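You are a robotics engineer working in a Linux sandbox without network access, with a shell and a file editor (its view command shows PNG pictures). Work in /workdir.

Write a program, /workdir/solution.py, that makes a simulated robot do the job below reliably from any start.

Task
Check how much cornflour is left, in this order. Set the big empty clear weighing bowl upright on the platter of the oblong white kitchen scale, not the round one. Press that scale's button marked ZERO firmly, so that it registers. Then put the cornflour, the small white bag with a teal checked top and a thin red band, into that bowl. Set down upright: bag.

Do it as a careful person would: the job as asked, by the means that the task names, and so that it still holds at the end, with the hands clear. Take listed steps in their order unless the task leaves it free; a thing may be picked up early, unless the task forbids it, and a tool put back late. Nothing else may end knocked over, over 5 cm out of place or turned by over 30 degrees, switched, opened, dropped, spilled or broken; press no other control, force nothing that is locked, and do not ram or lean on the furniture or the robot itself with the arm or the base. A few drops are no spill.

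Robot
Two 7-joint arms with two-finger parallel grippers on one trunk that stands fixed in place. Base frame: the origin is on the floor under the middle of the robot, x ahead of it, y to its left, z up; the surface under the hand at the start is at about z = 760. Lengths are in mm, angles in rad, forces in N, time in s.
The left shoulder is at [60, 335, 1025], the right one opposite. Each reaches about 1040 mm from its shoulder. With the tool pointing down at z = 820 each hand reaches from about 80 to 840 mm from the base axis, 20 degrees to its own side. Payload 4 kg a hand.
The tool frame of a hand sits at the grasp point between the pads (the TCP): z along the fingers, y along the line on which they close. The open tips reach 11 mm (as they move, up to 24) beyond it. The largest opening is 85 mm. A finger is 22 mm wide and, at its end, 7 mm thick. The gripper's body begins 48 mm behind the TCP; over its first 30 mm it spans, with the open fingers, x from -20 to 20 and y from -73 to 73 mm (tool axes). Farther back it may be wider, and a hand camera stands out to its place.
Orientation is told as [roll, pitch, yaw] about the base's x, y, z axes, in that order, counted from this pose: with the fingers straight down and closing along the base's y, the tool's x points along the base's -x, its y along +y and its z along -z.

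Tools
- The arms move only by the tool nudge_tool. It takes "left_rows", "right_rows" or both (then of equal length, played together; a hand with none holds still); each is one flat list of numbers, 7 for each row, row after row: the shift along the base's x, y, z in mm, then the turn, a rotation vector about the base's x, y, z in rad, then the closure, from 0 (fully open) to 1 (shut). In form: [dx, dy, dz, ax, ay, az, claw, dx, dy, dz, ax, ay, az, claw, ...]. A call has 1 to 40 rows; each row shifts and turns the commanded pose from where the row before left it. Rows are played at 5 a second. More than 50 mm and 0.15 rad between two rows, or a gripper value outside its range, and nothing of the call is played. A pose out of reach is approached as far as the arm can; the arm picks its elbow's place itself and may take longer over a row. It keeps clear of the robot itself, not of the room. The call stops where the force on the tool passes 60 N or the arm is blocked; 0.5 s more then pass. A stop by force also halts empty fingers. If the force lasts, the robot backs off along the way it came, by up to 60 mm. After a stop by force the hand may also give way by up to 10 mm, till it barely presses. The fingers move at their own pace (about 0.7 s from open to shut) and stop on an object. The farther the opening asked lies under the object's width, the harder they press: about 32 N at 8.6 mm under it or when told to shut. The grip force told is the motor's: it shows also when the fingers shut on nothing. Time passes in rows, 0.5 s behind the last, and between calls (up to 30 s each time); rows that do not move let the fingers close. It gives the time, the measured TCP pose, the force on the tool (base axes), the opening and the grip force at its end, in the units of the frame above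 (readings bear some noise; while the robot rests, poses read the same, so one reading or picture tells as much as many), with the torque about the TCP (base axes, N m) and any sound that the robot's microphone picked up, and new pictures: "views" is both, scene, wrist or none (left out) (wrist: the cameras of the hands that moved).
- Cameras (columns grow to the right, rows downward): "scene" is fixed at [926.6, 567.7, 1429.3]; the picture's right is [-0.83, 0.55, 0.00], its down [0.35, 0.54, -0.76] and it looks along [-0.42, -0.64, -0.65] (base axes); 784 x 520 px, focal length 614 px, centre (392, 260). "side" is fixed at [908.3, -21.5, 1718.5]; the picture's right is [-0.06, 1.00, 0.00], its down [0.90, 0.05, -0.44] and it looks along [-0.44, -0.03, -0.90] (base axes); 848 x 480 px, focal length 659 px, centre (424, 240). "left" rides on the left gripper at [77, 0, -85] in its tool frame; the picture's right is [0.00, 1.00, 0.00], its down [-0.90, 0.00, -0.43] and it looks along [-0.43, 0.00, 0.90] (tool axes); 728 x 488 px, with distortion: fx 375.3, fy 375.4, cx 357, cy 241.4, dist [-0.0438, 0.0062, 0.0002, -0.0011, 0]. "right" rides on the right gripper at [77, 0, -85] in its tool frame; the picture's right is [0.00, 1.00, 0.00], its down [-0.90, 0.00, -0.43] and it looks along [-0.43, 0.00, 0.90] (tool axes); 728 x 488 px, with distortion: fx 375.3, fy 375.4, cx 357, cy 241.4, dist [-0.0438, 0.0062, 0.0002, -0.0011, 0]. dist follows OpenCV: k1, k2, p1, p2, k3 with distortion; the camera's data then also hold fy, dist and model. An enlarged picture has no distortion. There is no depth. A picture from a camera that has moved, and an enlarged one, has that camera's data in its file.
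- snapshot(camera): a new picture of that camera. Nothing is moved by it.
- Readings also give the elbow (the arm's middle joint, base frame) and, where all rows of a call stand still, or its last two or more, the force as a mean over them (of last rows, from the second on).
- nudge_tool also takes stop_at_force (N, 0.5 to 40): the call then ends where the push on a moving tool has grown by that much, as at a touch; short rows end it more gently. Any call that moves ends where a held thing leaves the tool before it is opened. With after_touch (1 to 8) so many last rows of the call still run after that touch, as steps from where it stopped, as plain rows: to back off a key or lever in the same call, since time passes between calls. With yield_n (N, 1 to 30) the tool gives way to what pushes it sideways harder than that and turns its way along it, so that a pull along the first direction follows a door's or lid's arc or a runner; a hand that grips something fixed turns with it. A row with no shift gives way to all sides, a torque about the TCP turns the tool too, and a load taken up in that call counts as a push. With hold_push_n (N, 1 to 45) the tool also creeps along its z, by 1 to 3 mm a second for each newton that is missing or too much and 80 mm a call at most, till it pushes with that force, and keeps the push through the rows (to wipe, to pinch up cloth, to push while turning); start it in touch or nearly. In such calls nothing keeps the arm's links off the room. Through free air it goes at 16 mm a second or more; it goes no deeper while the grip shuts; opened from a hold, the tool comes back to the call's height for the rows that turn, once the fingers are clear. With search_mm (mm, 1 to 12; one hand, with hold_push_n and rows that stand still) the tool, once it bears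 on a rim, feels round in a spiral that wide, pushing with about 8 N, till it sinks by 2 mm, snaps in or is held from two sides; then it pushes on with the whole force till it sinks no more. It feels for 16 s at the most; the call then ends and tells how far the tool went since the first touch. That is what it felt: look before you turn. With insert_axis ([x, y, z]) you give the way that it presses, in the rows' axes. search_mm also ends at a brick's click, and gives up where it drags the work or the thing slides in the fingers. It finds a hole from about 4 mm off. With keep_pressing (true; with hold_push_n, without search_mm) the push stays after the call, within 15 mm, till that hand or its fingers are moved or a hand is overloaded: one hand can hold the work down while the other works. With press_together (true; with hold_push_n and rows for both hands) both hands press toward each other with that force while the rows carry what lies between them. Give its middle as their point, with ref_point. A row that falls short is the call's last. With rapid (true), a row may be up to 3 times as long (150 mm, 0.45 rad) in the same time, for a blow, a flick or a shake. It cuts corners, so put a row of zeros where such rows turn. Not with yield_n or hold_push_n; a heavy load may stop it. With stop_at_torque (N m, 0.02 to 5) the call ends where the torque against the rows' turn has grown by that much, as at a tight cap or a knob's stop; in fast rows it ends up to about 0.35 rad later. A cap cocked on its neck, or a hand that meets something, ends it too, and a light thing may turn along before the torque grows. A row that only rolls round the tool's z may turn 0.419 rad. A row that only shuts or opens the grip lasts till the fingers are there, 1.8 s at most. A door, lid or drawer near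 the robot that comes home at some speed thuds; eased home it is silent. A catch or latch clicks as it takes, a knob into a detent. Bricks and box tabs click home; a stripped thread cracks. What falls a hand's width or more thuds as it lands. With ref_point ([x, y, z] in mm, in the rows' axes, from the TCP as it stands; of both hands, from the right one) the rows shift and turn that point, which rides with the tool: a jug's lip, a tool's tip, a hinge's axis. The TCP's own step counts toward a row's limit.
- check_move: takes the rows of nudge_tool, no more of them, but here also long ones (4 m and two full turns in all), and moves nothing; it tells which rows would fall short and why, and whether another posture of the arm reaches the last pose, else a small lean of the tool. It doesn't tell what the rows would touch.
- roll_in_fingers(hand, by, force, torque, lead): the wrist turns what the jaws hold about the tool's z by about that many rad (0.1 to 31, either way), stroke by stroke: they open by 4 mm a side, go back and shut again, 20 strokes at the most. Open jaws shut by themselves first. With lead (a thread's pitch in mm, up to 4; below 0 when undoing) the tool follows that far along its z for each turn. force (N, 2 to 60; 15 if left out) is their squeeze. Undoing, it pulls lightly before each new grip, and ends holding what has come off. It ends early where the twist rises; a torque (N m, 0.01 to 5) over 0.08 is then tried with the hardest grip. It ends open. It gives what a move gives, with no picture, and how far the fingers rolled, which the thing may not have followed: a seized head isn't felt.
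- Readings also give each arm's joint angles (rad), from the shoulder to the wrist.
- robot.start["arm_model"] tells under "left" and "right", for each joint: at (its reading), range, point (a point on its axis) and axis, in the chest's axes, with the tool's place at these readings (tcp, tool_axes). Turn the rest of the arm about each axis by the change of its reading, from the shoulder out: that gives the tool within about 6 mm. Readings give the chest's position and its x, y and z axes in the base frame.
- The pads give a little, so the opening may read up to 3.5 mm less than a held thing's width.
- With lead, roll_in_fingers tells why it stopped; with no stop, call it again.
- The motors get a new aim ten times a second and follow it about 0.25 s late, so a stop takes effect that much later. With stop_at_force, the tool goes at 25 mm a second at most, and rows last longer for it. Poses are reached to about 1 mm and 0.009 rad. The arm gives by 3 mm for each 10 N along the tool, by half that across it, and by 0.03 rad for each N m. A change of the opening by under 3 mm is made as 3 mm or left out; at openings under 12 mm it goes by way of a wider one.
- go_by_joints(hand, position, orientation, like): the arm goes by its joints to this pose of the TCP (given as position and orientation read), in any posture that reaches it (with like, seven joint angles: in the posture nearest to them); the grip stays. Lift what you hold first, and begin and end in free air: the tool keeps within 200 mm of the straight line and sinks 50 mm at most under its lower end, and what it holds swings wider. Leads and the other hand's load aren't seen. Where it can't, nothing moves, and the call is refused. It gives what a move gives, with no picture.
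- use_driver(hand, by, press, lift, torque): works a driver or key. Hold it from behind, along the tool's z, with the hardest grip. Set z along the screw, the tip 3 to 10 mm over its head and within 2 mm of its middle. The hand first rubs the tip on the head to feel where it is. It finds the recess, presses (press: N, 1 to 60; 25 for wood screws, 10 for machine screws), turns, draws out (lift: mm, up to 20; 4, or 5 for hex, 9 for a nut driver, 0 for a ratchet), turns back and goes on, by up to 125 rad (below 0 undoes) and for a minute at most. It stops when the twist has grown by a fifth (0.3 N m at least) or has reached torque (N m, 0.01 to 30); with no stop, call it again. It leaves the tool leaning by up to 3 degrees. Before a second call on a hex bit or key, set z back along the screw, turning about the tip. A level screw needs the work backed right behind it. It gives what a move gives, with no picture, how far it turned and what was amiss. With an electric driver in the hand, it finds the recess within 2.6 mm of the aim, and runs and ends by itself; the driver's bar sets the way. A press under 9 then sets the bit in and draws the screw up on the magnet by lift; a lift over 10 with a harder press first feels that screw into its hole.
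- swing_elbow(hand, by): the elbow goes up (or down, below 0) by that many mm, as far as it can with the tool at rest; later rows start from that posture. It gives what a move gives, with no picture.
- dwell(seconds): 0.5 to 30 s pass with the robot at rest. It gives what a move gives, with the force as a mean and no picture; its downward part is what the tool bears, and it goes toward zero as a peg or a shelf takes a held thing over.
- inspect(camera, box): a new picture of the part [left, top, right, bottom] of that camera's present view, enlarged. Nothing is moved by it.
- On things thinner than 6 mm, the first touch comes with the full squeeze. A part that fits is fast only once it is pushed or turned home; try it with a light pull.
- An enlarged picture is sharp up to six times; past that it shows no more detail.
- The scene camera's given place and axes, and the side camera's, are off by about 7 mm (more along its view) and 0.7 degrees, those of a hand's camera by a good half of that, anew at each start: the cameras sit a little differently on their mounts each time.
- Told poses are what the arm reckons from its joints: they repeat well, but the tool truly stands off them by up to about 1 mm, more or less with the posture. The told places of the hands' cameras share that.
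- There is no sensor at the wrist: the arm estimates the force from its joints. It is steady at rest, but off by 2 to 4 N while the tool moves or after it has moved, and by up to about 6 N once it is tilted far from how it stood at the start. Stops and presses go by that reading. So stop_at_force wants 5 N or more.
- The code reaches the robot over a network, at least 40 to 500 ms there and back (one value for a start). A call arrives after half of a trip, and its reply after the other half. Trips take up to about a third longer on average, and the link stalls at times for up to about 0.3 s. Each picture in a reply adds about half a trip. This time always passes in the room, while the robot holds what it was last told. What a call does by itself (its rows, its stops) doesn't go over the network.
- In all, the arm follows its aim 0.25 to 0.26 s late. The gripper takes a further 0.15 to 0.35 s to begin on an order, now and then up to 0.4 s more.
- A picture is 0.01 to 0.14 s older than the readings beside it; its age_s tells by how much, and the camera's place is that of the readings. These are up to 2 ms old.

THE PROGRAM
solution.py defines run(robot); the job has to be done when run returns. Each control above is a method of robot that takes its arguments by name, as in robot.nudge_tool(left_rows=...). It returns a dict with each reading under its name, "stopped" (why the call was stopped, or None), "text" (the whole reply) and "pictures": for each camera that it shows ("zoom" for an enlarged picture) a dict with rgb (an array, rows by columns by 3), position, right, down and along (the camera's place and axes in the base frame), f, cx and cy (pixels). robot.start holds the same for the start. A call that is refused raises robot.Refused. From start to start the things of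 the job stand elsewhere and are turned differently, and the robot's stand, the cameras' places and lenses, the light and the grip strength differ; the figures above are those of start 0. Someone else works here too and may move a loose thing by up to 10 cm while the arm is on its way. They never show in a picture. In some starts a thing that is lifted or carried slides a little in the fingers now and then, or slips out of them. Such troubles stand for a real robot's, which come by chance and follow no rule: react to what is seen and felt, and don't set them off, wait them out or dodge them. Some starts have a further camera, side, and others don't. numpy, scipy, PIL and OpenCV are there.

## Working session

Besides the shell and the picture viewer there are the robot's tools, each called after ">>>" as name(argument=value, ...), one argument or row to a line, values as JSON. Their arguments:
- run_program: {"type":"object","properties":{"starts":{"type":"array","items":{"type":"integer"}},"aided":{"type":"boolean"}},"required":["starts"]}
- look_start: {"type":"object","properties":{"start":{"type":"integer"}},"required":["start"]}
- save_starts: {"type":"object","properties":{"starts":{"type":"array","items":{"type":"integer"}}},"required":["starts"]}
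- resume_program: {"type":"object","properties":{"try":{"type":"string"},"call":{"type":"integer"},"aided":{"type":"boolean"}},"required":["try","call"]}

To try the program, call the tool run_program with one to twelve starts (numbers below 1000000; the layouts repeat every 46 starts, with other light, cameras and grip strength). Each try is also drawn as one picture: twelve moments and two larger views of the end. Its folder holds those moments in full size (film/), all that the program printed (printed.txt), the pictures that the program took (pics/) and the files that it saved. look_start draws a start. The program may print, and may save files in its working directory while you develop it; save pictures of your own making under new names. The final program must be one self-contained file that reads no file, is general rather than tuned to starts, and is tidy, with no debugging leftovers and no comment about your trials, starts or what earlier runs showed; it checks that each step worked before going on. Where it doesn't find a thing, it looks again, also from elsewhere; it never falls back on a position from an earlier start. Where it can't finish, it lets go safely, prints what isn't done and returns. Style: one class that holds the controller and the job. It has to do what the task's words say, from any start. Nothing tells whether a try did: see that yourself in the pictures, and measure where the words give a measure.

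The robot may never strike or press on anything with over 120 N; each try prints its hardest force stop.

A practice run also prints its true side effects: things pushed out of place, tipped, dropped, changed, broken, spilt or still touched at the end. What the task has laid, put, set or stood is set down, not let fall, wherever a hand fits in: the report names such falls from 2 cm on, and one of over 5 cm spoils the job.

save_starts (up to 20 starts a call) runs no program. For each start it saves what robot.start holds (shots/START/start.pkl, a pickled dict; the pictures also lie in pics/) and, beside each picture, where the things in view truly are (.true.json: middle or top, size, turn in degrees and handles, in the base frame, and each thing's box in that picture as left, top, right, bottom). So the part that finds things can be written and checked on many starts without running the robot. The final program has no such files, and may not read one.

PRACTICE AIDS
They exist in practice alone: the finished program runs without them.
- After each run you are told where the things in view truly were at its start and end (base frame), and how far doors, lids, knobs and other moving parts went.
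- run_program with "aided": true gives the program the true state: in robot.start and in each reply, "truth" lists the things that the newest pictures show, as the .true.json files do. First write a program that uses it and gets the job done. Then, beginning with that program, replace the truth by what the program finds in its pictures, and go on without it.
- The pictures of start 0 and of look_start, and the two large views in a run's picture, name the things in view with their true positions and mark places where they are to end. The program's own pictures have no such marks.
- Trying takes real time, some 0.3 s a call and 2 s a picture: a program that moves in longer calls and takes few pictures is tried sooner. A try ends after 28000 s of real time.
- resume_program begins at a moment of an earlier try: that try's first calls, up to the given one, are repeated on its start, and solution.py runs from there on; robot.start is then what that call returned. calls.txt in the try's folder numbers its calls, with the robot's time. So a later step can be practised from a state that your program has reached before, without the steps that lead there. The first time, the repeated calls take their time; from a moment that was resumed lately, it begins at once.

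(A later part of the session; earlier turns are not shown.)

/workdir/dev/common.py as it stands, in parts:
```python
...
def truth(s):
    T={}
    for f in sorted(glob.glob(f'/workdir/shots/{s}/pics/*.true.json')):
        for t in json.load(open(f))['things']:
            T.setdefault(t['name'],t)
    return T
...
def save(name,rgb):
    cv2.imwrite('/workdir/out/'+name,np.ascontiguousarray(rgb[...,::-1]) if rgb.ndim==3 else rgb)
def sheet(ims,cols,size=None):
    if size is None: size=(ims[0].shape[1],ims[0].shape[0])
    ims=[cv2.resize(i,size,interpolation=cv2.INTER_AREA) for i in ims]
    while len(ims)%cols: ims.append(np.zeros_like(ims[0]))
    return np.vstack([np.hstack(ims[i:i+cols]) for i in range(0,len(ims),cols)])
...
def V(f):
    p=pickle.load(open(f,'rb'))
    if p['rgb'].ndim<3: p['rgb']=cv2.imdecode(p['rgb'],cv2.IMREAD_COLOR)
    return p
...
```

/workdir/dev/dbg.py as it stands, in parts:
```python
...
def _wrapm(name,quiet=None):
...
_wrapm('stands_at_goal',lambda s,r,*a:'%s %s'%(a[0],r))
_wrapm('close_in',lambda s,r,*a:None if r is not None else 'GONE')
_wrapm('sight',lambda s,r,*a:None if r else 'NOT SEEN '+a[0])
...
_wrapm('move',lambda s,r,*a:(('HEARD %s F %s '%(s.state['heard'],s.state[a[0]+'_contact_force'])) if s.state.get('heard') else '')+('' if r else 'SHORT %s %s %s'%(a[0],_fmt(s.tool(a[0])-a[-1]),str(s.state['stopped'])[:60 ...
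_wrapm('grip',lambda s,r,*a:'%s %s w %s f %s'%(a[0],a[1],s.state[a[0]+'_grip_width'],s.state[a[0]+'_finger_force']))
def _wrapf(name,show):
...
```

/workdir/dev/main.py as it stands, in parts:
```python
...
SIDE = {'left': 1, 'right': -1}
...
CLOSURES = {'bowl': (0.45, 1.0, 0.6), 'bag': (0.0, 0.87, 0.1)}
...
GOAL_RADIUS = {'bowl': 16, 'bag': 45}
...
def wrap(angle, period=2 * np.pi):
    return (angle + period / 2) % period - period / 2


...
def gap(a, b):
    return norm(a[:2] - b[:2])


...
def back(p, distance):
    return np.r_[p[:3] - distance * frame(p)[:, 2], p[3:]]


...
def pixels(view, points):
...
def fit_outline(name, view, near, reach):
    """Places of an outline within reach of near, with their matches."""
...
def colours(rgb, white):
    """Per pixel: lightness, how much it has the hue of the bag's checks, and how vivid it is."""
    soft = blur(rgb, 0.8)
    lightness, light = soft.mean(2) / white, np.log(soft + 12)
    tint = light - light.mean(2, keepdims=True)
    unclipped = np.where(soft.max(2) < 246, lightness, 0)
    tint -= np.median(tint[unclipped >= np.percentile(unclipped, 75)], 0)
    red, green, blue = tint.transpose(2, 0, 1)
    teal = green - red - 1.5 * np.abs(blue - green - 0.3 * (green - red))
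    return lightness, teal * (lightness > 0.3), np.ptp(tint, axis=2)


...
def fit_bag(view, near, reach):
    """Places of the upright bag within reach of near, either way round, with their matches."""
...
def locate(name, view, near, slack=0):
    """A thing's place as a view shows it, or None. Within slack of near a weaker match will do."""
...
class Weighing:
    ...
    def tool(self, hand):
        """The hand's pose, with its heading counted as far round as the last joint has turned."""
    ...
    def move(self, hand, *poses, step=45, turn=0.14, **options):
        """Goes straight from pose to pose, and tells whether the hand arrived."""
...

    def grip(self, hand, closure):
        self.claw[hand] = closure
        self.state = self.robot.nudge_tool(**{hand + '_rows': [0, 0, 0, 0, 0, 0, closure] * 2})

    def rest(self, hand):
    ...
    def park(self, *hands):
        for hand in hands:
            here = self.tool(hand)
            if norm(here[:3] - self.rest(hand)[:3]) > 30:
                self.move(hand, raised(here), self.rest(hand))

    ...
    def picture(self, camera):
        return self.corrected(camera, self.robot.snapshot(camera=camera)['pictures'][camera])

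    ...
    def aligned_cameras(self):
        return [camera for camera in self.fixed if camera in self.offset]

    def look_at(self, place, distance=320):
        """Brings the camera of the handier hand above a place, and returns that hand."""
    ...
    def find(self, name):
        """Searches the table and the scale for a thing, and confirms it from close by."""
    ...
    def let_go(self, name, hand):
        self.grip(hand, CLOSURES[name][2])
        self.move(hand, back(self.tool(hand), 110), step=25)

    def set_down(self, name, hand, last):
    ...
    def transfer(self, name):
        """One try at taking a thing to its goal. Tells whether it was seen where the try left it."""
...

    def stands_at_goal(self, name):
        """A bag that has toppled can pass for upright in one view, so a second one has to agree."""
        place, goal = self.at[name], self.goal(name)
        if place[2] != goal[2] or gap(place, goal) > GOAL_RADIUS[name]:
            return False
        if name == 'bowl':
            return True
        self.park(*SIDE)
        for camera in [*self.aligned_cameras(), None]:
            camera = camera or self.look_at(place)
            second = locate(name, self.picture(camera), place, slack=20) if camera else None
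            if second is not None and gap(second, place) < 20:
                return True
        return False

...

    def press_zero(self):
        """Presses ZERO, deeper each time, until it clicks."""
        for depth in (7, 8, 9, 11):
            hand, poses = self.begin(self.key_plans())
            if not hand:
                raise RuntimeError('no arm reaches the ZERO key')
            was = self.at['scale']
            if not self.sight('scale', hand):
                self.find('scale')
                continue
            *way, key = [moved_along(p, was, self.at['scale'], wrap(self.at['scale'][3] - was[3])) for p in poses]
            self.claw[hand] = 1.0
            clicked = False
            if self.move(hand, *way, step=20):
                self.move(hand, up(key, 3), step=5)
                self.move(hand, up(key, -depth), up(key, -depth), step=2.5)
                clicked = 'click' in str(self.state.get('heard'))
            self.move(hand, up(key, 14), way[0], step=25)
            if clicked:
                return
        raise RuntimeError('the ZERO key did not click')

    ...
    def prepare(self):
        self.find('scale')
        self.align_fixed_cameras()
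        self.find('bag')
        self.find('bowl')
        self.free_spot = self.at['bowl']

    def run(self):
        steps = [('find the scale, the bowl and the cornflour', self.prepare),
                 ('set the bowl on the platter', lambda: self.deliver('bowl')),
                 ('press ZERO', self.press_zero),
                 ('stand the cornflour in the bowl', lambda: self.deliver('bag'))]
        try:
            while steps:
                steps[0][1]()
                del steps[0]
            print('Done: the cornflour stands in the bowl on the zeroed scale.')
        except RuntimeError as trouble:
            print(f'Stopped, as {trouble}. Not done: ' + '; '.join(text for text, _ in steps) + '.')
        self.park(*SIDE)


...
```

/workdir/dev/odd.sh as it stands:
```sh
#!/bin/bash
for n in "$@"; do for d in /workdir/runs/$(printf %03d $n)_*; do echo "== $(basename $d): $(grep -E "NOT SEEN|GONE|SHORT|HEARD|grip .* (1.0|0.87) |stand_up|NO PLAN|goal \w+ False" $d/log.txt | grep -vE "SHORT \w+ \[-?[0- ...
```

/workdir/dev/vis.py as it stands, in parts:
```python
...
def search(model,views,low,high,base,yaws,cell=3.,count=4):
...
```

View /workdir/out/u2.png

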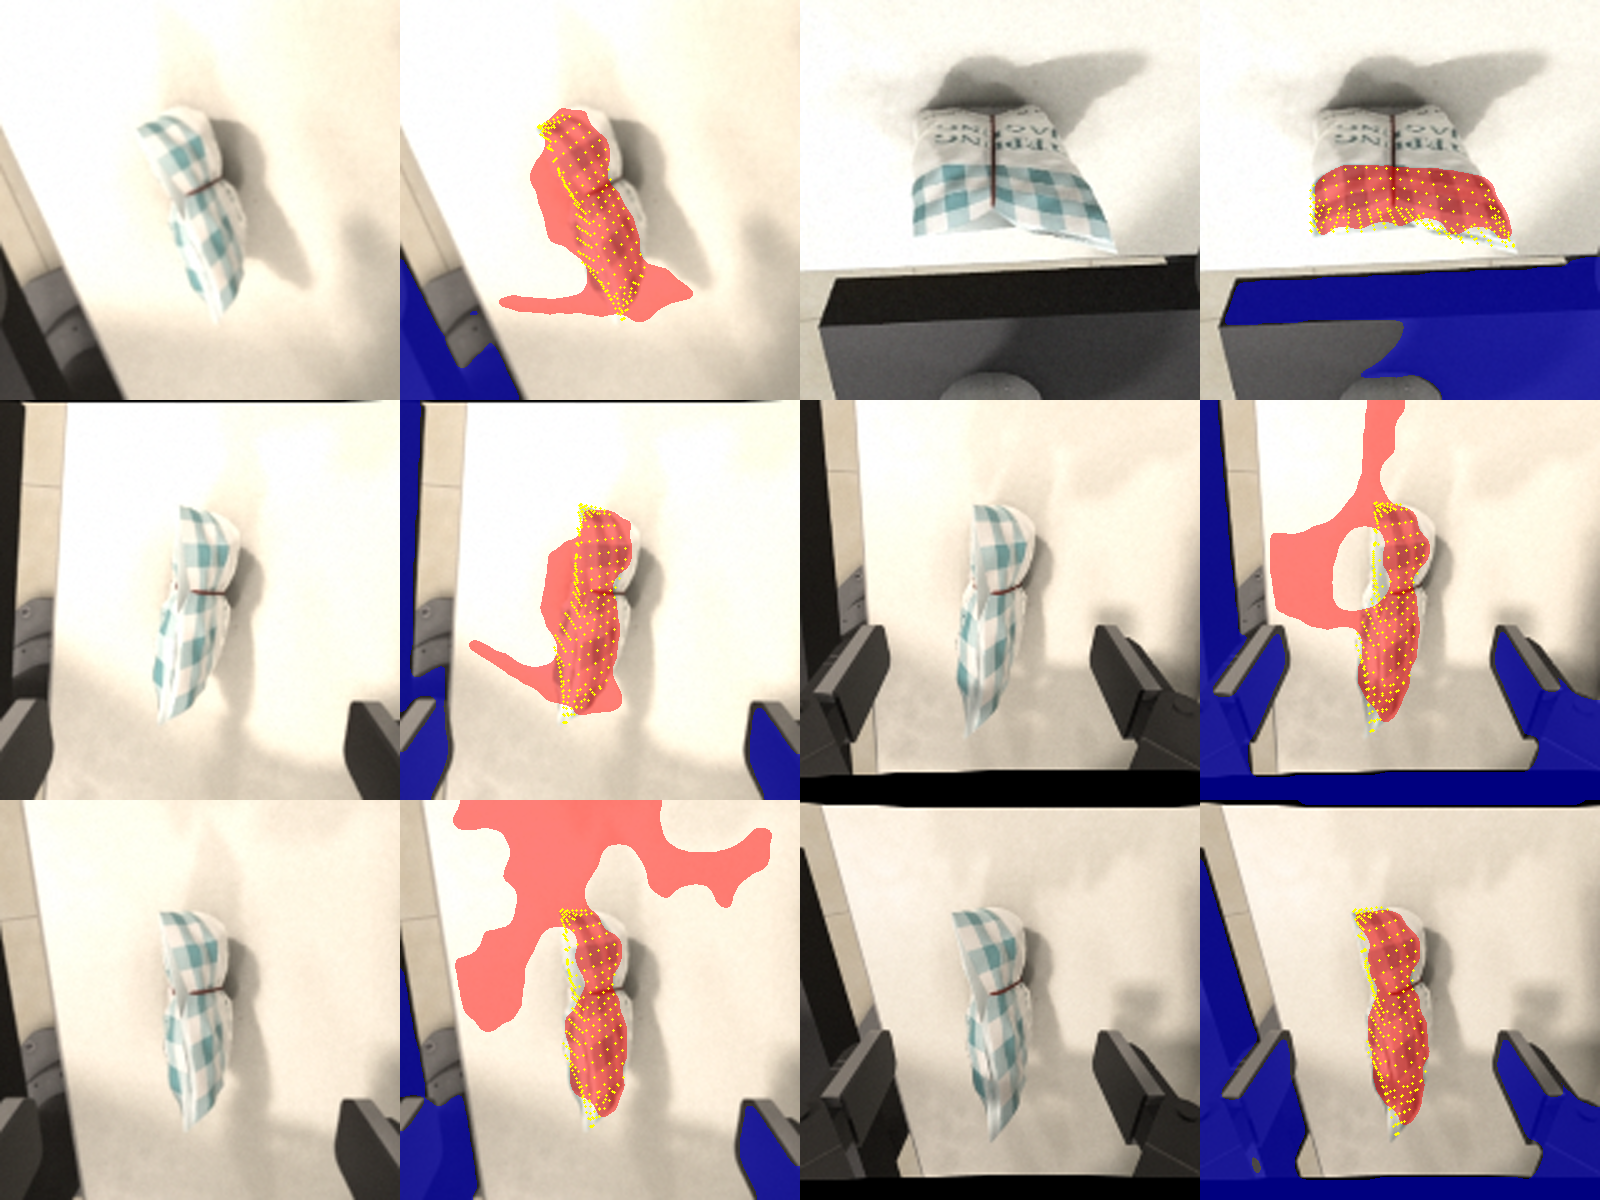

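```bash
cd /workdir; cp dev/main.py dev/main_v2.py; python3 - <<'E'
s=open('dev/main.py').read()
s=s.replace("return lightness, teal * (lightness > 0.3), np.ptp(tint, axis=2)","return lightness, teal * (lightness > 0.3) * (soft[..., 0] < 248), np.ptp(tint, axis=2)")
open('dev/main.py','w').write(s)
E
cat > dev/u3.py <<'E'
import sys,re,importlib; sys.path.insert(0,'/workdir/dev')
from common import *
from multiprocessing import Pool
import main as A, main_v2 as B
def items():
    out=[]
    for d in sorted(glob.glob('/workdir/runs/0*_start*')):
        s=int(d.split('start')[1])
        if s<100 or not os.path.exists(d+'/log.txt'): continue
        t=truth(s%46)['cornflour bag']; pl=np.r_[t['centre'][:2],760,np.radians(t['yaw'])]
        after=False;seen=set()
        for l in open(d+'/log.txt'):
            if re.search(r'grip \w+ 0.87',l): after=True
            m=re.search(r' bag (\w+)#(\d+) \(\(\[(-?\d+),(-?\d+),(\d+),(-?\d+)\]',l)
            if m and m[2] not in seen:
                seen.add(m[2])
                f='%s/v%03d_%s.pkl'%(d,int(m[2]),m[1])
                p=np.array([float(m[i]) for i in (3,4,5,6)]);p[3]=np.radians(p[3])
                if after: out.append((f,p,'bowl'))
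                else: out.append((f,pl,'table'))
    return out
def work(it):
    f,pl,k=it; v=V(f); r=[]
    for M in (B,A):
        fits=[x for x in M.fit_bag(v,pl,45) if M.gap(x[0],pl)<30 and abs(M.wrap(x[0][3]-pl[3]))<1]
        p,m=max(fits,key=lambda x:x[1],default=(pl*np.nan,0))
        r+=[m,M.gap(p,pl),np.degrees(abs(M.wrap(p[3]-pl[3])))]
    return r
if __name__=='__main__':
    cv2.setNumThreads(1)
    I=items()
    with Pool(8) as P:R=np.array(P.map(work,I))
    for k in('table','bowl'):
      for wr in (True,False):
        m=np.array([i[2]==k and (('left' in i[0][-10:] or 'right' in i[0][-10:])==wr) for i in I])&((R[:,0]>0)|(R[:,3]>0))
        print(k,'wrist' if wr else 'fixed',m.sum(),'old',np.round(np.percentile(R[m,0],[0,5,25,50]),2),'new',np.round(np.percentile(R[m,3],[0,5,25,50]),2),'err',np.round(np.nanpercentile(R[m,1],[50,95]),1),np.round(np.nanpercentile(R[m,4],[50,95]),1))
    for i,r in zip(I,R):
        if abs(r[0]-r[3])>0.04 or 0<r[3]<0.65: print(i[0][14:],i[2],np.round(r,2))
E
OMP_NUM_THREADS=1 OPENBLAS_NUM_THREADS=1 python3 dev/u3.py; nproc
```

```text
table wrist 183 old [0.   0.74 0.83 0.87] new [0.61 0.78 0.84 0.87] err [2.6 6.2] [2.5 6. ]
table fixed 80 old [0.74 0.81 0.88 0.9 ] new [0.74 0.81 0.88 0.9 ] err [ 9.7 18. ] [ 9.7 18. ]
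bowl wrist 34 old [0.66 0.7  0.8  0.82] new [0.66 0.7  0.8  0.82] err [0.5 1.1] [0.5 1.1]
bowl fixed 12 old [0.65 0.72 0.81 0.85] new [0.65 0.72 0.81 0.85] err [0.4 0.6] [0.4 0.6]
012_start108/v002_left.pkl table [0.54 6.18 3.18 0.89 5.31 2.97]
012_start109/v002_left.pkl table [ 0.62 18.2  10.    0.62 18.2  10.  ]
013_start117/v002_left.pkl table [0.63 3.4  4.42 0.63 3.4  4.42]
013_start122/v002_left.pkl table [ 0.61 11.13 20.98  0.61 11.13 20.98]
018_start128/v019_scene.pkl bowl [0.65 0.65 0.08 0.65 0.65 0.08]
018_start132/v005_right.pkl table [0.71 2.28 1.75 0.84 1.25 2.45]
018_start132/v017_right.pkl table [0.73 0.8  0.9  0.85 1.8  1.75]
018_start132/v018_right.pkl table [0.57 0.94 0.59 0.85 1.49 1.35]
018_start132/v019_right.pkl table [0.72 0.78 1.02 0.85 1.6  1.88]
018_start132/v022_right.pkl table [0.71 4.   6.13 0.85 2.03 2.45]
018_start134/v015_left.pkl table [0.    nan  nan 0.79 4.35 0.74]
2
```

```bash
cd /workdir; cat > dev/u4.py <<'E'
import sys,re; sys.path.insert(0,'/workdir/dev')
from common import *
import main as M
for d in sorted(glob.glob('/workdir/runs/018_start*')):
    s=int(d.split('start')[1]); P=np.r_[truth(s%46)['scale platter']['top'],0]
    o=[]
    fs=sorted(glob.glob(d+'/v*_scene.pkl'))
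    for f in (fs[0],fs[-1]):
        p,m=max(M.fit_outline('bowl',V(f),P,45),key=lambda x:x[1])
        o.append('%s %.2f off %.0f'%(f[-14:-4],m,M.gap(p,P)))
    print(s,o)
E
python3 dev/u4.py
```

```text
125 ['v000_scene 0.34 off 75', 'v019_scene 0.52 off 1']
127 ['v000_scene 0.39 off 44', 'v018_scene 0.55 off 2']
128 ['v000_scene 0.32 off 26', 'v019_scene 0.57 off 3']
129 ['v000_scene 0.29 off 37', 'v019_scene 0.26 off 37']
130 ['v000_scene 0.27 off 16', 'v019_scene 0.43 off 5']
131 ['v000_scene 0.31 off 57', 'v019_scene 0.51 off 4']
132 ['v000_scene 0.32 off 26', 'v025_scene 0.51 off 2']
133 ['v000_scene 0.34 off 74', 'v019_scene 0.57 off 6']
134 ['v000_scene 0.25 off 8', 'v019_scene 0.50 off 4']
135 ['v000_scene 0.27 off 60', 'v019_scene 0.34 off 6']
136 ['v000_scene 0.40 off 6', 'v018_scene 0.52 off 3']
137 ['v000_scene 0.32 off 65', 'v019_scene 0.53 off 20']
```

```bash
cd /workdir; cat > dev/u5.py <<'E'
import sys,re; sys.path.insert(0,'/workdir/dev')
from common import *
import main as M
ims=[]
for d in sorted(glob.glob('/workdir/runs/018_start*')):
    s=int(d.split('start')[1]); P=np.r_[truth(s%46)['scale platter']['top'],0]
    L=open(d+'/log.txt').read()
    sc=re.findall(r'scale (left|right)#(\d+)',L); bg=re.findall(r'bag (left|right)#(\d+)',L)
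    o=[]
    for tag,(c,n) in (('empty',sc[0]),('zero',sc[-1]),('bag',bg[-1])):
        f='%s/v%03d_%s.pkl'%(d,int(n),c)
        p,m=max(M.fit_outline('bowl',V(f),P,45),key=lambda x:x[1])
        o.append('%s %.2f off %.0f'%(tag,m,M.gap(p,P)))
    held=re.findall(r'bowl (\w+)#\d+ \(\((\S+),800,\S+,(0.\d+)',L)
    print(s,P[:2],o,held[1:])
    if s in(129,135,136):
        for f in (d+'/v000_scene.pkl',sorted(glob.glob(d+'/v*_scene.pkl'))[-1]):
            v=V(f);u,w=M.pixels(v,P[:3]+[0,0,30]);u=int(max(u-90,0));w=int(max(w-90,0))
            ims.append(cv2.resize(v['rgb'][w:w+180,u:u+180],(500,500),interpolation=cv2.INTER_CUBIC))
save('u5.png',sheet(ims[::2]+ims[1::2],3))
E
python3 dev/u5.py
```

```text
125 [ 735. -286.] ['empty 0.27 off 9', 'zero 0.38 off 2', 'bag 0.52 off 4'] [('left', '[739,-282', '0.19'), ('scene', '[735,-285', '0.55')]
127 [672. 218.] ['empty 0.26 off 1', 'zero 0.37 off 2', 'bag 0.45 off 1'] [('left', '[674,220', '0.40')]
128 [ 665. -286.] ['empty 0.28 off 48', 'zero 0.38 off 4', 'bag 0.51 off 3'] [('left', '[695,-229', '0.18'), ('scene', '[667,-283', '0.42')]
129 [ 665. -286.] ['empty 0.24 off 6', 'zero 0.37 off 3', 'bag 0.49 off 4'] [('left', '[670,-289', '0.18'), ('scene', '[667,-287', '0.32')]
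130 [ 665. -286.] ['empty 0.27 off 8', 'zero 0.39 off 3', 'bag 0.51 off 4'] [('left', '[674,-253', '0.21'), ('scene', '[664,-284', '0.50')]
131 [ 665. -286.] ['empty 0.26 off 3', 'zero 0.37 off 4', 'bag 0.51 off 3'] [('left', '[664,-288', '0.18'), ('scene', '[668,-288', '0.52')]
132 [ 722. -382.] ['empty 0.27 off 11', 'zero 0.37 off 2', 'bag 0.41 off 3'] [('right', '[722,-379', '0.36')]
133 [ 700. -250.] ['empty 0.28 off 1', 'zero 0.39 off 6', 'bag 0.49 off 9'] [('left', '[722,-219', '0.18'), ('scene', '[703,-255', '0.55')]
134 [ 665. -286.] ['empty 0.25 off 2', 'zero 0.40 off 6', 'bag 0.51 off 5'] [('left', '[707,-234', '0.17'), ('scene', '[669,-284', '0.52')]
135 [ 665. -286.] ['empty 0.26 off 46', 'zero 0.38 off 2', 'bag 0.54 off 3'] [('right', '[669,-292', '0.18'), ('scene', '[666,-291', '0.42')]
136 [672. 218.] ['empty 0.27 off 2', 'zero 0.38 off 2', 'bag 0.48 off 1'] [('left', '[673,218', '0.43')]
137 [ 700. -321.] ['empty 0.23 off 46', 'zero 0.44 off 1', 'bag 0.45 off 18'] [('left', '[651,-335', '0.11'), ('scene', '[702,-326', '0.55')]
```

View /workdir/out/u5.png

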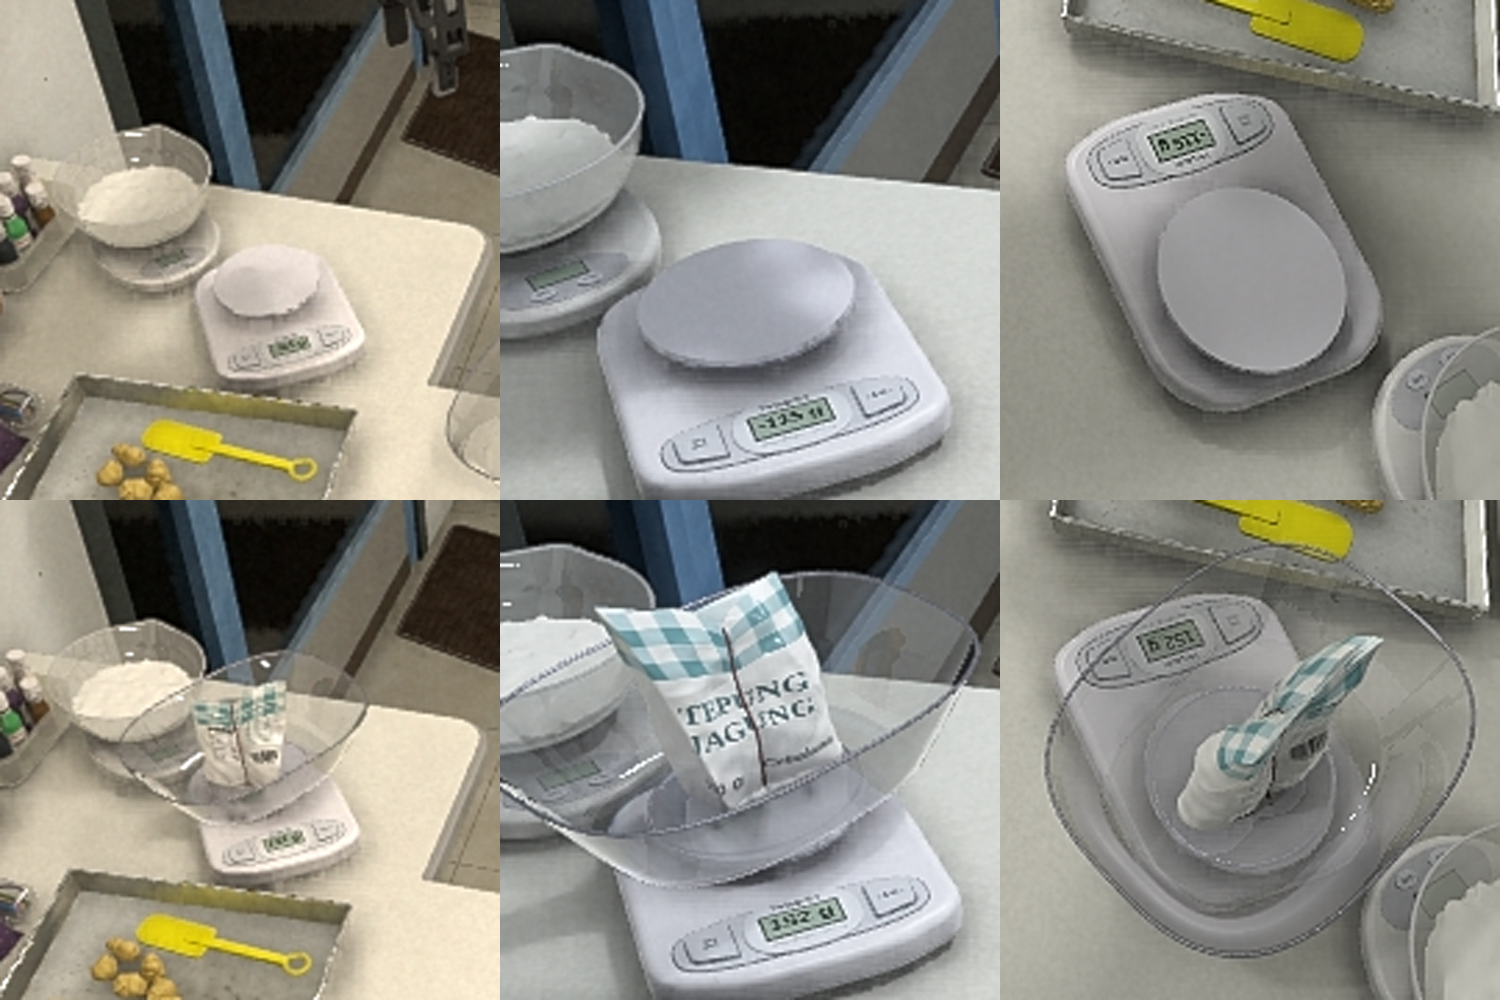

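```bash
cd /workdir; python3 - <<'E'
s=open('dev/main.py').read()
def rep(a,b):
    global s
    assert s.count(a)==1,a
    s=s.replace(a,b)
rep('''    def grip(self, hand, closure):
        self.claw[hand] = closure
        self.state = self.robot.nudge_tool(**{hand + '_rows': [0, 0, 0, 0, 0, 0, closure] * 2})
''','''    def grip(self, hand, *closures):
        self.claw[hand] = closures[-1]
        rows = np.outer([*closures, closures[-1]], [0, 0, 0, 0, 0, 0, 1])
        self.state = self.robot.nudge_tool(**{hand + '_rows': rows.ravel().tolist()})
''')
rep('''        self.grip(hand, CLOSURES[name][2])
        self.move(hand, back(self.tool(hand), 110), step=25)
''','''        """Opens by stages, since fingers that spring open can drag a soft thing along."""
        _, shut, loose = CLOSURES[name]
        self.grip(hand, *np.arange(shut - 0.1, loose + 0.05, -0.1), loose)
        self.move(hand, back(self.tool(hand), 110), step=25)
''')
a=s.index('    def stands_at_goal(self, name):'); b=s.index('    def press_zero(self):')
s=s[:a]+'''    def stands_at_goal(self, name, leeway=0):
        place, goal = self.at[name], self.goal(name)
        return place[2] == goal[2] and gap(place, goal) < GOAL_RADIUS[name] + leeway

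    def other_views(self, place):
        """Pictures of a place from the fixed cameras with the arms aside, then from a hand."""
        self.park(*SIDE)
        yield from map(self.picture, self.aligned_cameras())
        hand = self.look_at(place)
        if hand:
            yield self.picture(hand)

    def bag_is_upright(self):
        """A bag that has toppled can pass for upright in one view, so a second one has to agree."""
        place = self.at['bag']
        seconds = (locate('bag', view, place, slack=20) for view in self.other_views(place))
        return any(second is not None and gap(second, place) < 20 for second in seconds)

    def bowl_has_stayed(self):
        self.find('bowl')
        return self.stands_at_goal('bowl', leeway=14)

    def deliver(self, name):
        """Carries a thing until it is seen standing at its goal."""
        for _ in range(8):
            if not self.transfer(name):
                self.find(name)
            if self.stands_at_goal(name) and (name != 'bag' or self.bag_is_upright()):
                return
        raise RuntimeError(f'the {name} did not come to stand in its place')

'''+s[b:]
rep('''        self.free_spot = self.at['bowl']

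''','''        self.free_spot = self.at['bowl']

    def tare(self):
        """Zeroes the scale, and does so anew if the bowl has had to be put back."""
        for _ in range(3):
            self.press_zero()
            if self.bowl_has_stayed():
                return
            self.deliver('bowl')
        raise RuntimeError('the bowl does not stay on the platter')

    def review(self):
        if not self.bowl_has_stayed():
            raise RuntimeError('the filled bowl has shifted off the middle of the platter')

''')
rep("('press ZERO', self.press_zero),","('press ZERO', self.tare),")
rep("lambda: self.deliver('bag'))]","lambda: self.deliver('bag')),\n                 ('leave the bowl on the platter', self.review)]")
open('dev/main.py','w').write(s)
d=open('dev/dbg.py').read()
d=d.replace("'%s %s w %s f %s'%(a[0],a[1],","'%s %.2f w %s f %s'%(a[0],a[-1],")
d=d.replace("_wrapm('close_in'","_wrapm('bag_is_upright',lambda s,r,*a:'goal up %s'%r)\n_wrapm('close_in'")
open('dev/dbg.py','w').write(d)
o=open('dev/odd.sh').read()
o=o.replace("(1.0|0.87)","(1.00|0.87)").replace('$(tail -3 $d/log.txt | grep -E " bag \\w+#"','$(tail -9 $d/log.txt | grep -E " (bag|bowl) \\w+#" | sed -E "s/\\),\\(\\[.*//"')
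open('dev/odd.sh','w').write(o)
E
cat dev/odd.sh; cat dev/main.py dev/dbg.py > solution.py; python3 -c "import solution"; rm -f log.txt
```

```text
#!/bin/bash
for n in "$@"; do for d in /workdir/runs/$(printf %03d $n)_*; do echo "== $(basename $d): $(grep -E "NOT SEEN|GONE|SHORT|HEARD|grip .* (1.00|0.87) |stand_up|NO PLAN|goal \w+ False" $d/log.txt | grep -vE "SHORT \w+ \[-?[0-2],-?[0-2],-[4-7],|HEARD click" | sed -E 's/ +/ /g; s/stopped in row [0-9]+ \(\w+ hand\): the force on the tool.*/touch/; s/move SHORT//; s/grip //' | cut -c1-110 | tr '\n' ';') $(tail -9 $d/log.txt | grep -E " (bag|bowl) \w+#" | sed -E "s/\),\(\[.*//" | sed -E "s/ +/ /g; s/ [0-9.]+s$//" | tr "\n" " ")"; done; done
```

>>> run_program(
  starts=[137,138,139,140,141,142,143,144,145,146],
)

```text
start 137: the program ran to its end; ended at 144 s after 71 calls; force stops 0; side effects: none; picture: runs/023_start137/film.png
truly, at the start (base frame, mm): weighing bowl middle [542.0, -5.0, 793.0], turned 155.0 degrees; scale platter top [700.0, -321.0, 800.0], turned -135.0 degrees; scale zero button middle [675.0, -220.0, 787.0], slid to -0.0 (shut 0.0, open 2.0); cornflour bag middle [952.0, 437.0, 822.0], turned -128.0 degrees; scale bowl top [542.0, -5.0, 764.0], turned 155.0 degrees; kitchen scale middle [707.0, -288.0, 780.0], turned 171.0 degrees; scale power button middle [761.0, -233.0, 787.0], slid to -0.0 (shut 0.0, open 2.0); round scale tare button middle [756.0, -410.0, 782.0], slid to -0.0 (shut 0.0, open 2.0); round scale power button middle [782.0, -410.0, 782.0], slid to -0.0 (shut 0.0, open 2.0)
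truly, at the end (base frame, mm): weighing bowl middle [701.0, -320.0, 833.0], turned -163.0 degrees; scale platter top [700.0, -321.0, 800.0], turned -135.0 degrees; scale zero button middle [675.0, -220.0, 787.0], slid to -0.0 (shut 0.0, open 2.0); cornflour bag middle [698.0, -329.0, 866.0]; scale bowl top [701.0, -320.0, 804.0], turned -163.0 degrees
truly, parts that move: scale zero button slides from 0 (shut) to 2 (open) mm: -0 at the start, -0 to 1.5 on the way, -0 at the end; scale power button slides from 0 (shut) to 2 (open) mm: -0 at the start, -0 to -0 on the way, -0 at the end; round scale tare button slides from 0 (shut) to 2 (open) mm: -0 at the start, -0 to -0 on the way, -0 at the end; round scale power button slides from 0 (shut) to 2 (open) mm: -0 at the start, -0 to -0 on the way, -0 at the end
Done: the cornflour stands in the bowl on the zeroed scale.

start 138: the program ran to its end; ended at 126 s after 70 calls; force stops 0; side effects: none; picture: runs/023_start138/film.png
truly, at the start (base frame, mm): weighing bowl middle [590.0, 69.0, 793.0], turned 134.0 degrees; scale platter top [700.0, -321.0, 800.0], turned -135.0 degrees; scale zero button middle [675.0, -220.0, 787.0], slid to -0.0 (shut 0.0, open 2.0); cornflour bag middle [712.0, 243.0, 822.0], turned -117.0 degrees; scale bowl top [590.0, 69.0, 764.0], turned 134.0 degrees; kitchen scale middle [707.0, -288.0, 780.0], turned 171.0 degrees
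truly, at the end (base frame, mm): weighing bowl middle [700.0, -324.0, 833.0], turned 17.0 degrees; scale platter top [700.0, -321.0, 800.0], turned -135.0 degrees; scale zero button middle [675.0, -220.0, 787.0], slid to -0.0 (shut 0.0, open 2.0); cornflour bag middle [696.0, -329.0, 866.0]; scale bowl top [700.0, -324.0, 804.0], turned 17.0 degrees
truly, parts that move: scale zero button slides from 0 (shut) to 2 (open) mm: -0 at the start, -0 to 1.5 on the way, -0 at the end; scale power button slides from 0 (shut) to 2 (open) mm: -0 at the start, -0 to -0 on the way, -0 at the end; round scale tare button slides from 0 (shut) to 2 (open) mm: -0 at the start, -0 to -0 on the way, -0 at the end; round scale power button slides from 0 (shut) to 2 (open) mm: -0 at the start, -0 to -0 on the way, -0 at the end
Done: the cornflour stands in the bowl on the zeroed scale.

start 139: the program ran to its end; ended at 139 s after 64 calls; force stops 0; side effects: none; picture: runs/023_start139/film.png
truly, at the start (base frame, mm): weighing bowl middle [523.0, 116.0, 793.0], turned -49.0 degrees; scale platter top [700.0, -250.0, 800.0], turned -135.0 degrees; scale zero button middle [675.0, -149.0, 787.0], slid to -0.0 (shut 0.0, open 2.0); cornflour bag middle [892.0, 373.0, 822.0], turned -118.0 degrees; scale bowl top [523.0, 116.0, 764.0], turned -49.0 degrees; kitchen scale middle [707.0, -218.0, 780.0], turned 171.0 degrees; scale power button middle [761.0, -163.0, 787.0], slid to -0.0 (shut 0.0, open 2.0); round scale tare button middle [756.0, -339.0, 782.0], slid to -0.0 (shut 0.0, open 2.0); round scale power button middle [782.0, -339.0, 782.0], slid to -0.0 (shut 0.0, open 2.0); spatula middle [821.0, -75.0, 766.0], turned -48.0 degrees; flour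 bowl middle [770.0, -428.0, 816.0], turned -130.0 degrees; round scale middle [770.0, -406.0, 774.0], turned -179.0 degrees
truly, at the end (base frame, mm): weighing bowl middle [700.0, -252.0, 833.0], turned 16.0 degrees; scale platter top [700.0, -250.0, 800.0], turned -135.0 degrees; scale zero button middle [675.0, -149.0, 787.0], slid to -0.0 (shut 0.0, open 2.0); cornflour bag middle [700.0, -264.0, 866.0]; scale bowl top [700.0, -252.0, 804.0], turned 16.0 degrees
truly, parts that move: scale zero button slides from 0 (shut) to 2 (open) mm: -0 at the start, -0 to 1.5 on the way, -0 at the end; scale power button slides from 0 (shut) to 2 (open) mm: -0 at the start, -0 to -0 on the way, -0 at the end; round scale tare button slides from 0 (shut) to 2 (open) mm: -0 at the start, -0 to -0 on the way, -0 at the end; round scale power button slides from 0 (shut) to 2 (open) mm: -0 at the start, -0 to -0 on the way, -0 at the end
Done: the cornflour stands in the bowl on the zeroed scale.

start 140: the program ran to its end; ended at 154 s after 64 calls; force stops 0; side effects: none; picture: runs/023_start140/film.png
truly, at the start (base frame, mm): weighing bowl middle [582.0, 100.0, 793.0], turned 157.0 degrees; scale platter top [665.0, -286.0, 800.0], turned -135.0 degrees; scale zero button middle [639.0, -184.0, 787.0], slid to -0.0 (shut 0.0, open 2.0); cornflour bag middle [723.0, 380.0, 822.0], turned 138.0 degrees; scale bowl top [582.0, 100.0, 764.0], turned 157.0 degrees; kitchen scale middle [672.0, -253.0, 780.0], turned 171.0 degrees; scale power button middle [726.0, -198.0, 787.0], slid to -0.0 (shut 0.0, open 2.0)
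truly, at the end (base frame, mm): weighing bowl middle [665.0, -286.0, 833.0], turned -164.0 degrees; scale platter top [665.0, -286.0, 800.0], turned -135.0 degrees; scale zero button middle [639.0, -184.0, 787.0], slid to -0.0 (shut 0.0, open 2.0); cornflour bag middle [663.0, -294.0, 866.0]; scale bowl top [665.0, -286.0, 804.0], turned -164.0 degrees
truly, parts that move: scale zero button slides from 0 (shut) to 2 (open) mm: -0 at the start, -0 to 1.5 on the way, -0 at the end; scale power button slides from 0 (shut) to 2 (open) mm: -0 at the start, -0 to -0 on the way, -0 at the end; round scale tare button slides from 0 (shut) to 2 (open) mm: -0 at the start, -0 to -0 on the way, -0 at the end; round scale power button slides from 0 (shut) to 2 (open) mm: -0 at the start, -0 to -0 on the way, -0 at the end
Done: the cornflour stands in the bowl on the zeroed scale.

start 141: the program ran to its end; ended at 145 s after 64 calls; force stops 0; side effects: none; picture: runs/023_start141/film.png
truly, at the start (base frame, mm): weighing bowl middle [511.0, 18.0, 793.0], turned 86.0 degrees; scale platter top [700.0, -321.0, 800.0], turned -135.0 degrees; scale zero button middle [675.0, -220.0, 787.0], slid to -0.0 (shut 0.0, open 2.0); cornflour bag middle [876.0, 286.0, 822.0], turned 115.0 degrees; scale bowl top [511.0, 18.0, 764.0], turned 86.0 degrees; kitchen scale middle [707.0, -288.0, 780.0], turned 171.0 degrees; scale power button middle [761.0, -233.0, 787.0], slid to -0.0 (shut 0.0, open 2.0); round scale tare button middle [756.0, -410.0, 782.0], slid to -0.0 (shut 0.0, open 2.0); round scale power button middle [782.0, -410.0, 782.0], slid to -0.0 (shut 0.0, open 2.0); flour bowl middle [770.0, -498.0, 816.0], turned -130.0 degrees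; round scale middle [770.0, -476.0, 774.0], turned -179.0 degrees
truly, at the end (base frame, mm): weighing bowl middle [701.0, -320.0, 833.0], turned 14.0 degrees; scale platter top [700.0, -321.0, 800.0], turned -135.0 degrees; scale zero button middle [675.0, -220.0, 787.0], slid to -0.0 (shut 0.0, open 2.0); cornflour bag middle [702.0, -319.0, 866.0]; scale bowl top [701.0, -320.0, 804.0], turned 14.0 degrees
truly, parts that move: scale zero button slides from 0 (shut) to 2 (open) mm: -0 at the start, -0 to 1.5 on the way, -0 at the end; scale power button slides from 0 (shut) to 2 (open) mm: -0 at the start, -0 to -0 on the way, -0 at the end; round scale tare button slides from 0 (shut) to 2 (open) mm: -0 at the start, -0 to -0 on the way, -0 at the end; round scale power button slides from 0 (shut) to 2 (open) mm: -0 at the start, -0 to -0 on the way, -0 at the end
Done: the cornflour stands in the bowl on the zeroed scale.

start 142: the program ran to its end; ended at 146 s after 63 calls; force stops 0; side effects: none; picture: runs/023_start142/film.png
truly, at the start (base frame, mm): weighing bowl middle [599.0, 84.0, 793.0], turned 91.0 degrees; scale platter top [665.0, -356.0, 800.0], turned -135.0 degrees; scale zero button middle [639.0, -255.0, 787.0], slid to -0.0 (shut 0.0, open 2.0); cornflour bag middle [851.0, 321.0, 822.0], turned -40.0 degrees; scale bowl top [599.0, 84.0, 764.0], turned 91.0 degrees; kitchen scale middle [672.0, -324.0, 780.0], turned 171.0 degrees; scale power button middle [726.0, -269.0, 787.0], slid to -0.0 (shut 0.0, open 2.0)
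truly, at the end (base frame, mm): weighing bowl middle [667.0, -358.0, 833.0], turned 15.0 degrees; scale platter top [665.0, -356.0, 800.0], turned -135.0 degrees; scale zero button middle [639.0, -255.0, 787.0], slid to -0.0 (shut 0.0, open 2.0); cornflour bag middle [666.0, -353.0, 866.0]; scale bowl top [667.0, -358.0, 804.0], turned 15.0 degrees
truly, parts that move: scale zero button slides from 0 (shut) to 2 (open) mm: -0 at the start, -0 to 1.5 on the way, -0 at the end; scale power button slides from 0 (shut) to 2 (open) mm: -0 at the start, -0 to -0 on the way, -0 at the end; round scale tare button slides from 0 (shut) to 2 (open) mm: -0 at the start, -0 to -0 on the way, -0 at the end; round scale power button slides from 0 (shut) to 2 (open) mm: -0 at the start, -0 to -0 on the way, -0 at the end
Done: the cornflour stands in the bowl on the zeroed scale.

start 143: the program ran to its end; ended at 212 s after 99 calls; force stops 0; side effects: cornflour tipped; cornflour is still touched; picture: runs/023_start143/film.png
truly, at the start (base frame, mm): weighing bowl middle [589.0, 110.0, 793.0], turned 20.0 degrees; scale platter top [700.0, -250.0, 800.0], turned -135.0 degrees; scale zero button middle [675.0, -149.0, 787.0], slid to -0.0 (shut 0.0, open 2.0); cornflour bag middle [809.0, 417.0, 822.0], turned -73.0 degrees; scale bowl top [589.0, 110.0, 764.0], turned 20.0 degrees; kitchen scale middle [707.0, -218.0, 780.0], turned 171.0 degrees; scale power button middle [761.0, -163.0, 787.0], slid to -0.0 (shut 0.0, open 2.0); round scale tare button middle [756.0, -339.0, 782.0], slid to -0.0 (shut 0.0, open 2.0); round scale power button middle [782.0, -339.0, 782.0], slid to -0.0 (shut 0.0, open 2.0); flour bowl middle [770.0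, -428.0, 816.0], turned -130.0 degrees; spatula middle [821.0, -75.0, 766.0], turned -48.0 degrees; round scale middle [770.0, -406.0, 774.0], turned -179.0 degrees
truly, at the end (base frame, mm): weighing bowl middle [702.0, -249.0, 833.0], turned 16.0 degrees; scale platter top [700.0, -250.0, 800.0], turned -135.0 degrees; scale zero button middle [675.0, -149.0, 787.0], slid to -0.0 (shut 0.0, open 2.0); cornflour bag middle [288.0, 647.0, 1070.0]; scale bowl top [702.0, -249.0, 804.0], turned 16.0 degrees
truly, parts that move: scale zero button slides from 0 (shut) to 2 (open) mm: -0 at the start, -0 to 1.5 on the way, -0 at the end; scale power button slides from 0 (shut) to 2 (open) mm: -0 at the start, -0 to -0 on the way, -0 at the end; round scale tare button slides from 0 (shut) to 2 (open) mm: -0 at the start, -0 to -0 on the way, -0 at the end; round scale power button slides from 0 (shut) to 2 (open) mm: -0 at the start, -0 to -0 on the way, -0 at the end
Stopped, as the bag is not seen standing anywhere. Not done: stand the cornflour in the bowl; leave the bowl on the platter.

start 144: the program ran to its end; ended at 134 s after 64 calls; force stops 0; side effects: none; picture: runs/023_start144/film.png
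truly, at the start (base frame, mm): weighing bowl middle [565.0, 158.0, 793.0], turned 132.0 degrees; scale platter top [665.0, -286.0, 800.0], turned -135.0 degrees; scale zero button middle [639.0, -184.0, 787.0], slid to -0.0 (shut 0.0, open 2.0); cornflour bag middle [709.0, 260.0, 822.0], turned 123.0 degrees; scale bowl top [565.0, 158.0, 764.0], turned 132.0 degrees; kitchen scale middle [672.0, -253.0, 780.0], turned 171.0 degrees; scale power button middle [726.0, -198.0, 787.0], slid to -0.0 (shut 0.0, open 2.0)
truly, at the end (base frame, mm): weighing bowl middle [666.0, -285.0, 833.0], turned 16.0 degrees; scale platter top [665.0, -286.0, 800.0], turned -135.0 degrees; scale zero button middle [639.0, -184.0, 787.0], slid to -0.0 (shut 0.0, open 2.0); cornflour bag middle [665.0, -288.0, 866.0]; scale bowl top [666.0, -285.0, 804.0], turned 16.0 degrees
truly, parts that move: scale zero button slides from 0 (shut) to 2 (open) mm: -0 at the start, -0 to 1.5 on the way, -0 at the end; scale power button slides from 0 (shut) to 2 (open) mm: -0 at the start, -0 to -0 on the way, -0 at the end; round scale tare button slides from 0 (shut) to 2 (open) mm: -0 at the start, -0 to -0 on the way, -0 at the end; round scale power button slides from 0 (shut) to 2 (open) mm: -0 at the start, -0 to -0 on the way, -0 at the end
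Done: the cornflour stands in the bowl on the zeroed scale.

start 145: the program ran to its end; ended at 118 s after 60 calls; force stops 0; side effects: none; picture: runs/023_start145/film.png
truly, at the start (base frame, mm): weighing bowl middle [311.0, 443.0, 793.0], turned 140.0 degrees; scale platter top [672.0, 218.0, 800.0], turned -90.0 degrees; scale zero button middle [582.0, 271.0, 787.0], slid to -0.0 (shut 0.0, open 2.0); cornflour bag middle [281.0, 860.0, 822.0], turned 76.0 degrees; scale bowl top [311.0, 443.0, 764.0], turned 140.0 degrees; dough ball middle [582.0, 694.0, 773.0]; dough ball middle [564.0, 747.0, 773.0]; dough ball middle [624.0, 697.0, 774.0]; dough ball middle [612.0, 744.0, 774.0]; dough piece middle [651.0, 579.0, 770.0]; dough ball middle [611.0, 795.0, 772.0]; dough ball middle [670.0, 701.0, 773.0]; dough piece middle [655.0, 520.0, 772.0]; dough ball middle [655.0, 748.0, 772.0]; work tray middle [658.0, 519.0, 774.0], turned -86.0 degrees; dough piece middle [667.0, 503.0, 773.0]
truly, at the end (base frame, mm): weighing bowl middle [673.0, 217.0, 833.0], turned -122.0 degrees; scale platter top [672.0, 218.0, 800.0], turned -90.0 degrees; scale zero button middle [583.0, 271.0, 787.0], slid to -0.0 (shut 0.0, open 2.0); cornflour bag middle [665.0, 210.0, 866.0]; scale bowl top [673.0, 217.0, 804.0], turned -122.0 degrees; dough ball middle [582.0, 694.0, 773.0]; dough ball middle [564.0, 747.0, 773.0]; dough ball middle [624.0, 697.0, 774.0]; dough ball middle [612.0, 744.0, 774.0]; dough piece middle [651.0, 579.0, 770.0]; dough piece middle [655.0, 520.0, 772.0]; work tray middle [658.0, 519.0, 774.0], turned -86.0 degrees
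truly, parts that move: scale zero button slides from 0 (shut) to 2 (open) mm: -0 at the start, -0 to 1.5 on the way, -0 at the end; scale power button slides from 0 (shut) to 2 (open) mm: -0 at the start, -0 to -0 on the way, -0 at the end; round scale tare button slides from 0 (shut) to 2 (open) mm: -0 at the start, -0 to -0 on the way, -0 at the end; round scale power button slides from 0 (shut) to 2 (open) mm: -0 at the start, -0 to -0 on the way, -0 at the end
Done: the cornflour stands in the bowl on the zeroed scale.

start 146: the program ran to its end; ended at 119 s after 70 calls; force stops 0; side effects: none; picture: runs/023_start146/film.png
truly, at the start (base frame, mm): weighing bowl middle [378.0, 506.0, 793.0], turned -95.0 degrees; scale platter top [672.0, 218.0, 800.0], turned -90.0 degrees; scale zero button middle [582.0, 271.0, 787.0], slid to -0.0 (shut 0.0, open 2.0); cornflour bag middle [229.0, 884.0, 822.0], turned -132.0 degrees; scale bowl top [378.0, 506.0, 764.0], turned -95.0 degrees; dough ball middle [582.0, 694.0, 773.0]; dough ball middle [564.0, 747.0, 773.0]; dough ball middle [624.0, 697.0, 774.0]; dough piece middle [651.0, 579.0, 770.0]; dough piece middle [655.0, 520.0, 772.0]; dough ball middle [612.0, 744.0, 774.0]; work tray middle [658.0, 519.0, 774.0], turned -86.0 degrees; dough piece middle [667.0, 503.0, 773.0]; dough ball middle [670.0, 701.0, 773.0]; dough ball middle [655.0, 748.0, 772.0]; dough ball middle [611.0, 795.0, 772.0]
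truly, at the end (base frame, mm): weighing bowl middle [673.0, 221.0, 833.0], turned -123.0 degrees; scale platter top [672.0, 218.0, 800.0], turned -90.0 degrees; scale zero button middle [583.0, 271.0, 787.0], slid to -0.0 (shut 0.0, open 2.0); cornflour bag middle [676.0, 221.0, 866.0]; scale bowl top [673.0, 221.0, 804.0], turned -123.0 degrees; dough ball middle [582.0, 694.0, 773.0]; dough ball middle [564.0, 747.0, 773.0]; dough ball middle [624.0, 697.0, 774.0]; dough ball middle [612.0, 744.0, 774.0]; dough piece middle [651.0, 579.0, 770.0]; dough piece middle [655.0, 520.0, 772.0]; work tray middle [658.0, 519.0, 774.0], turned -86.0 degrees
truly, parts that move: scale zero button slides from 0 (shut) to 2 (open) mm: -0 at the start, -0 to 1.5 on the way, -0 at the end; scale power button slides from 0 (shut) to 2 (open) mm: -0 at the start, -0 to -0 on the way, -0 at the end; round scale tare button slides from 0 (shut) to 2 (open) mm: -0 at the start, -0 to -0 on the way, -0 at the end; round scale power button slides from 0 (shut) to 2 (open) mm: -0 at the start, -0 to -0 on the way, -0 at the end
Done: the cornflour stands in the bowl on the zeroed scale.
```

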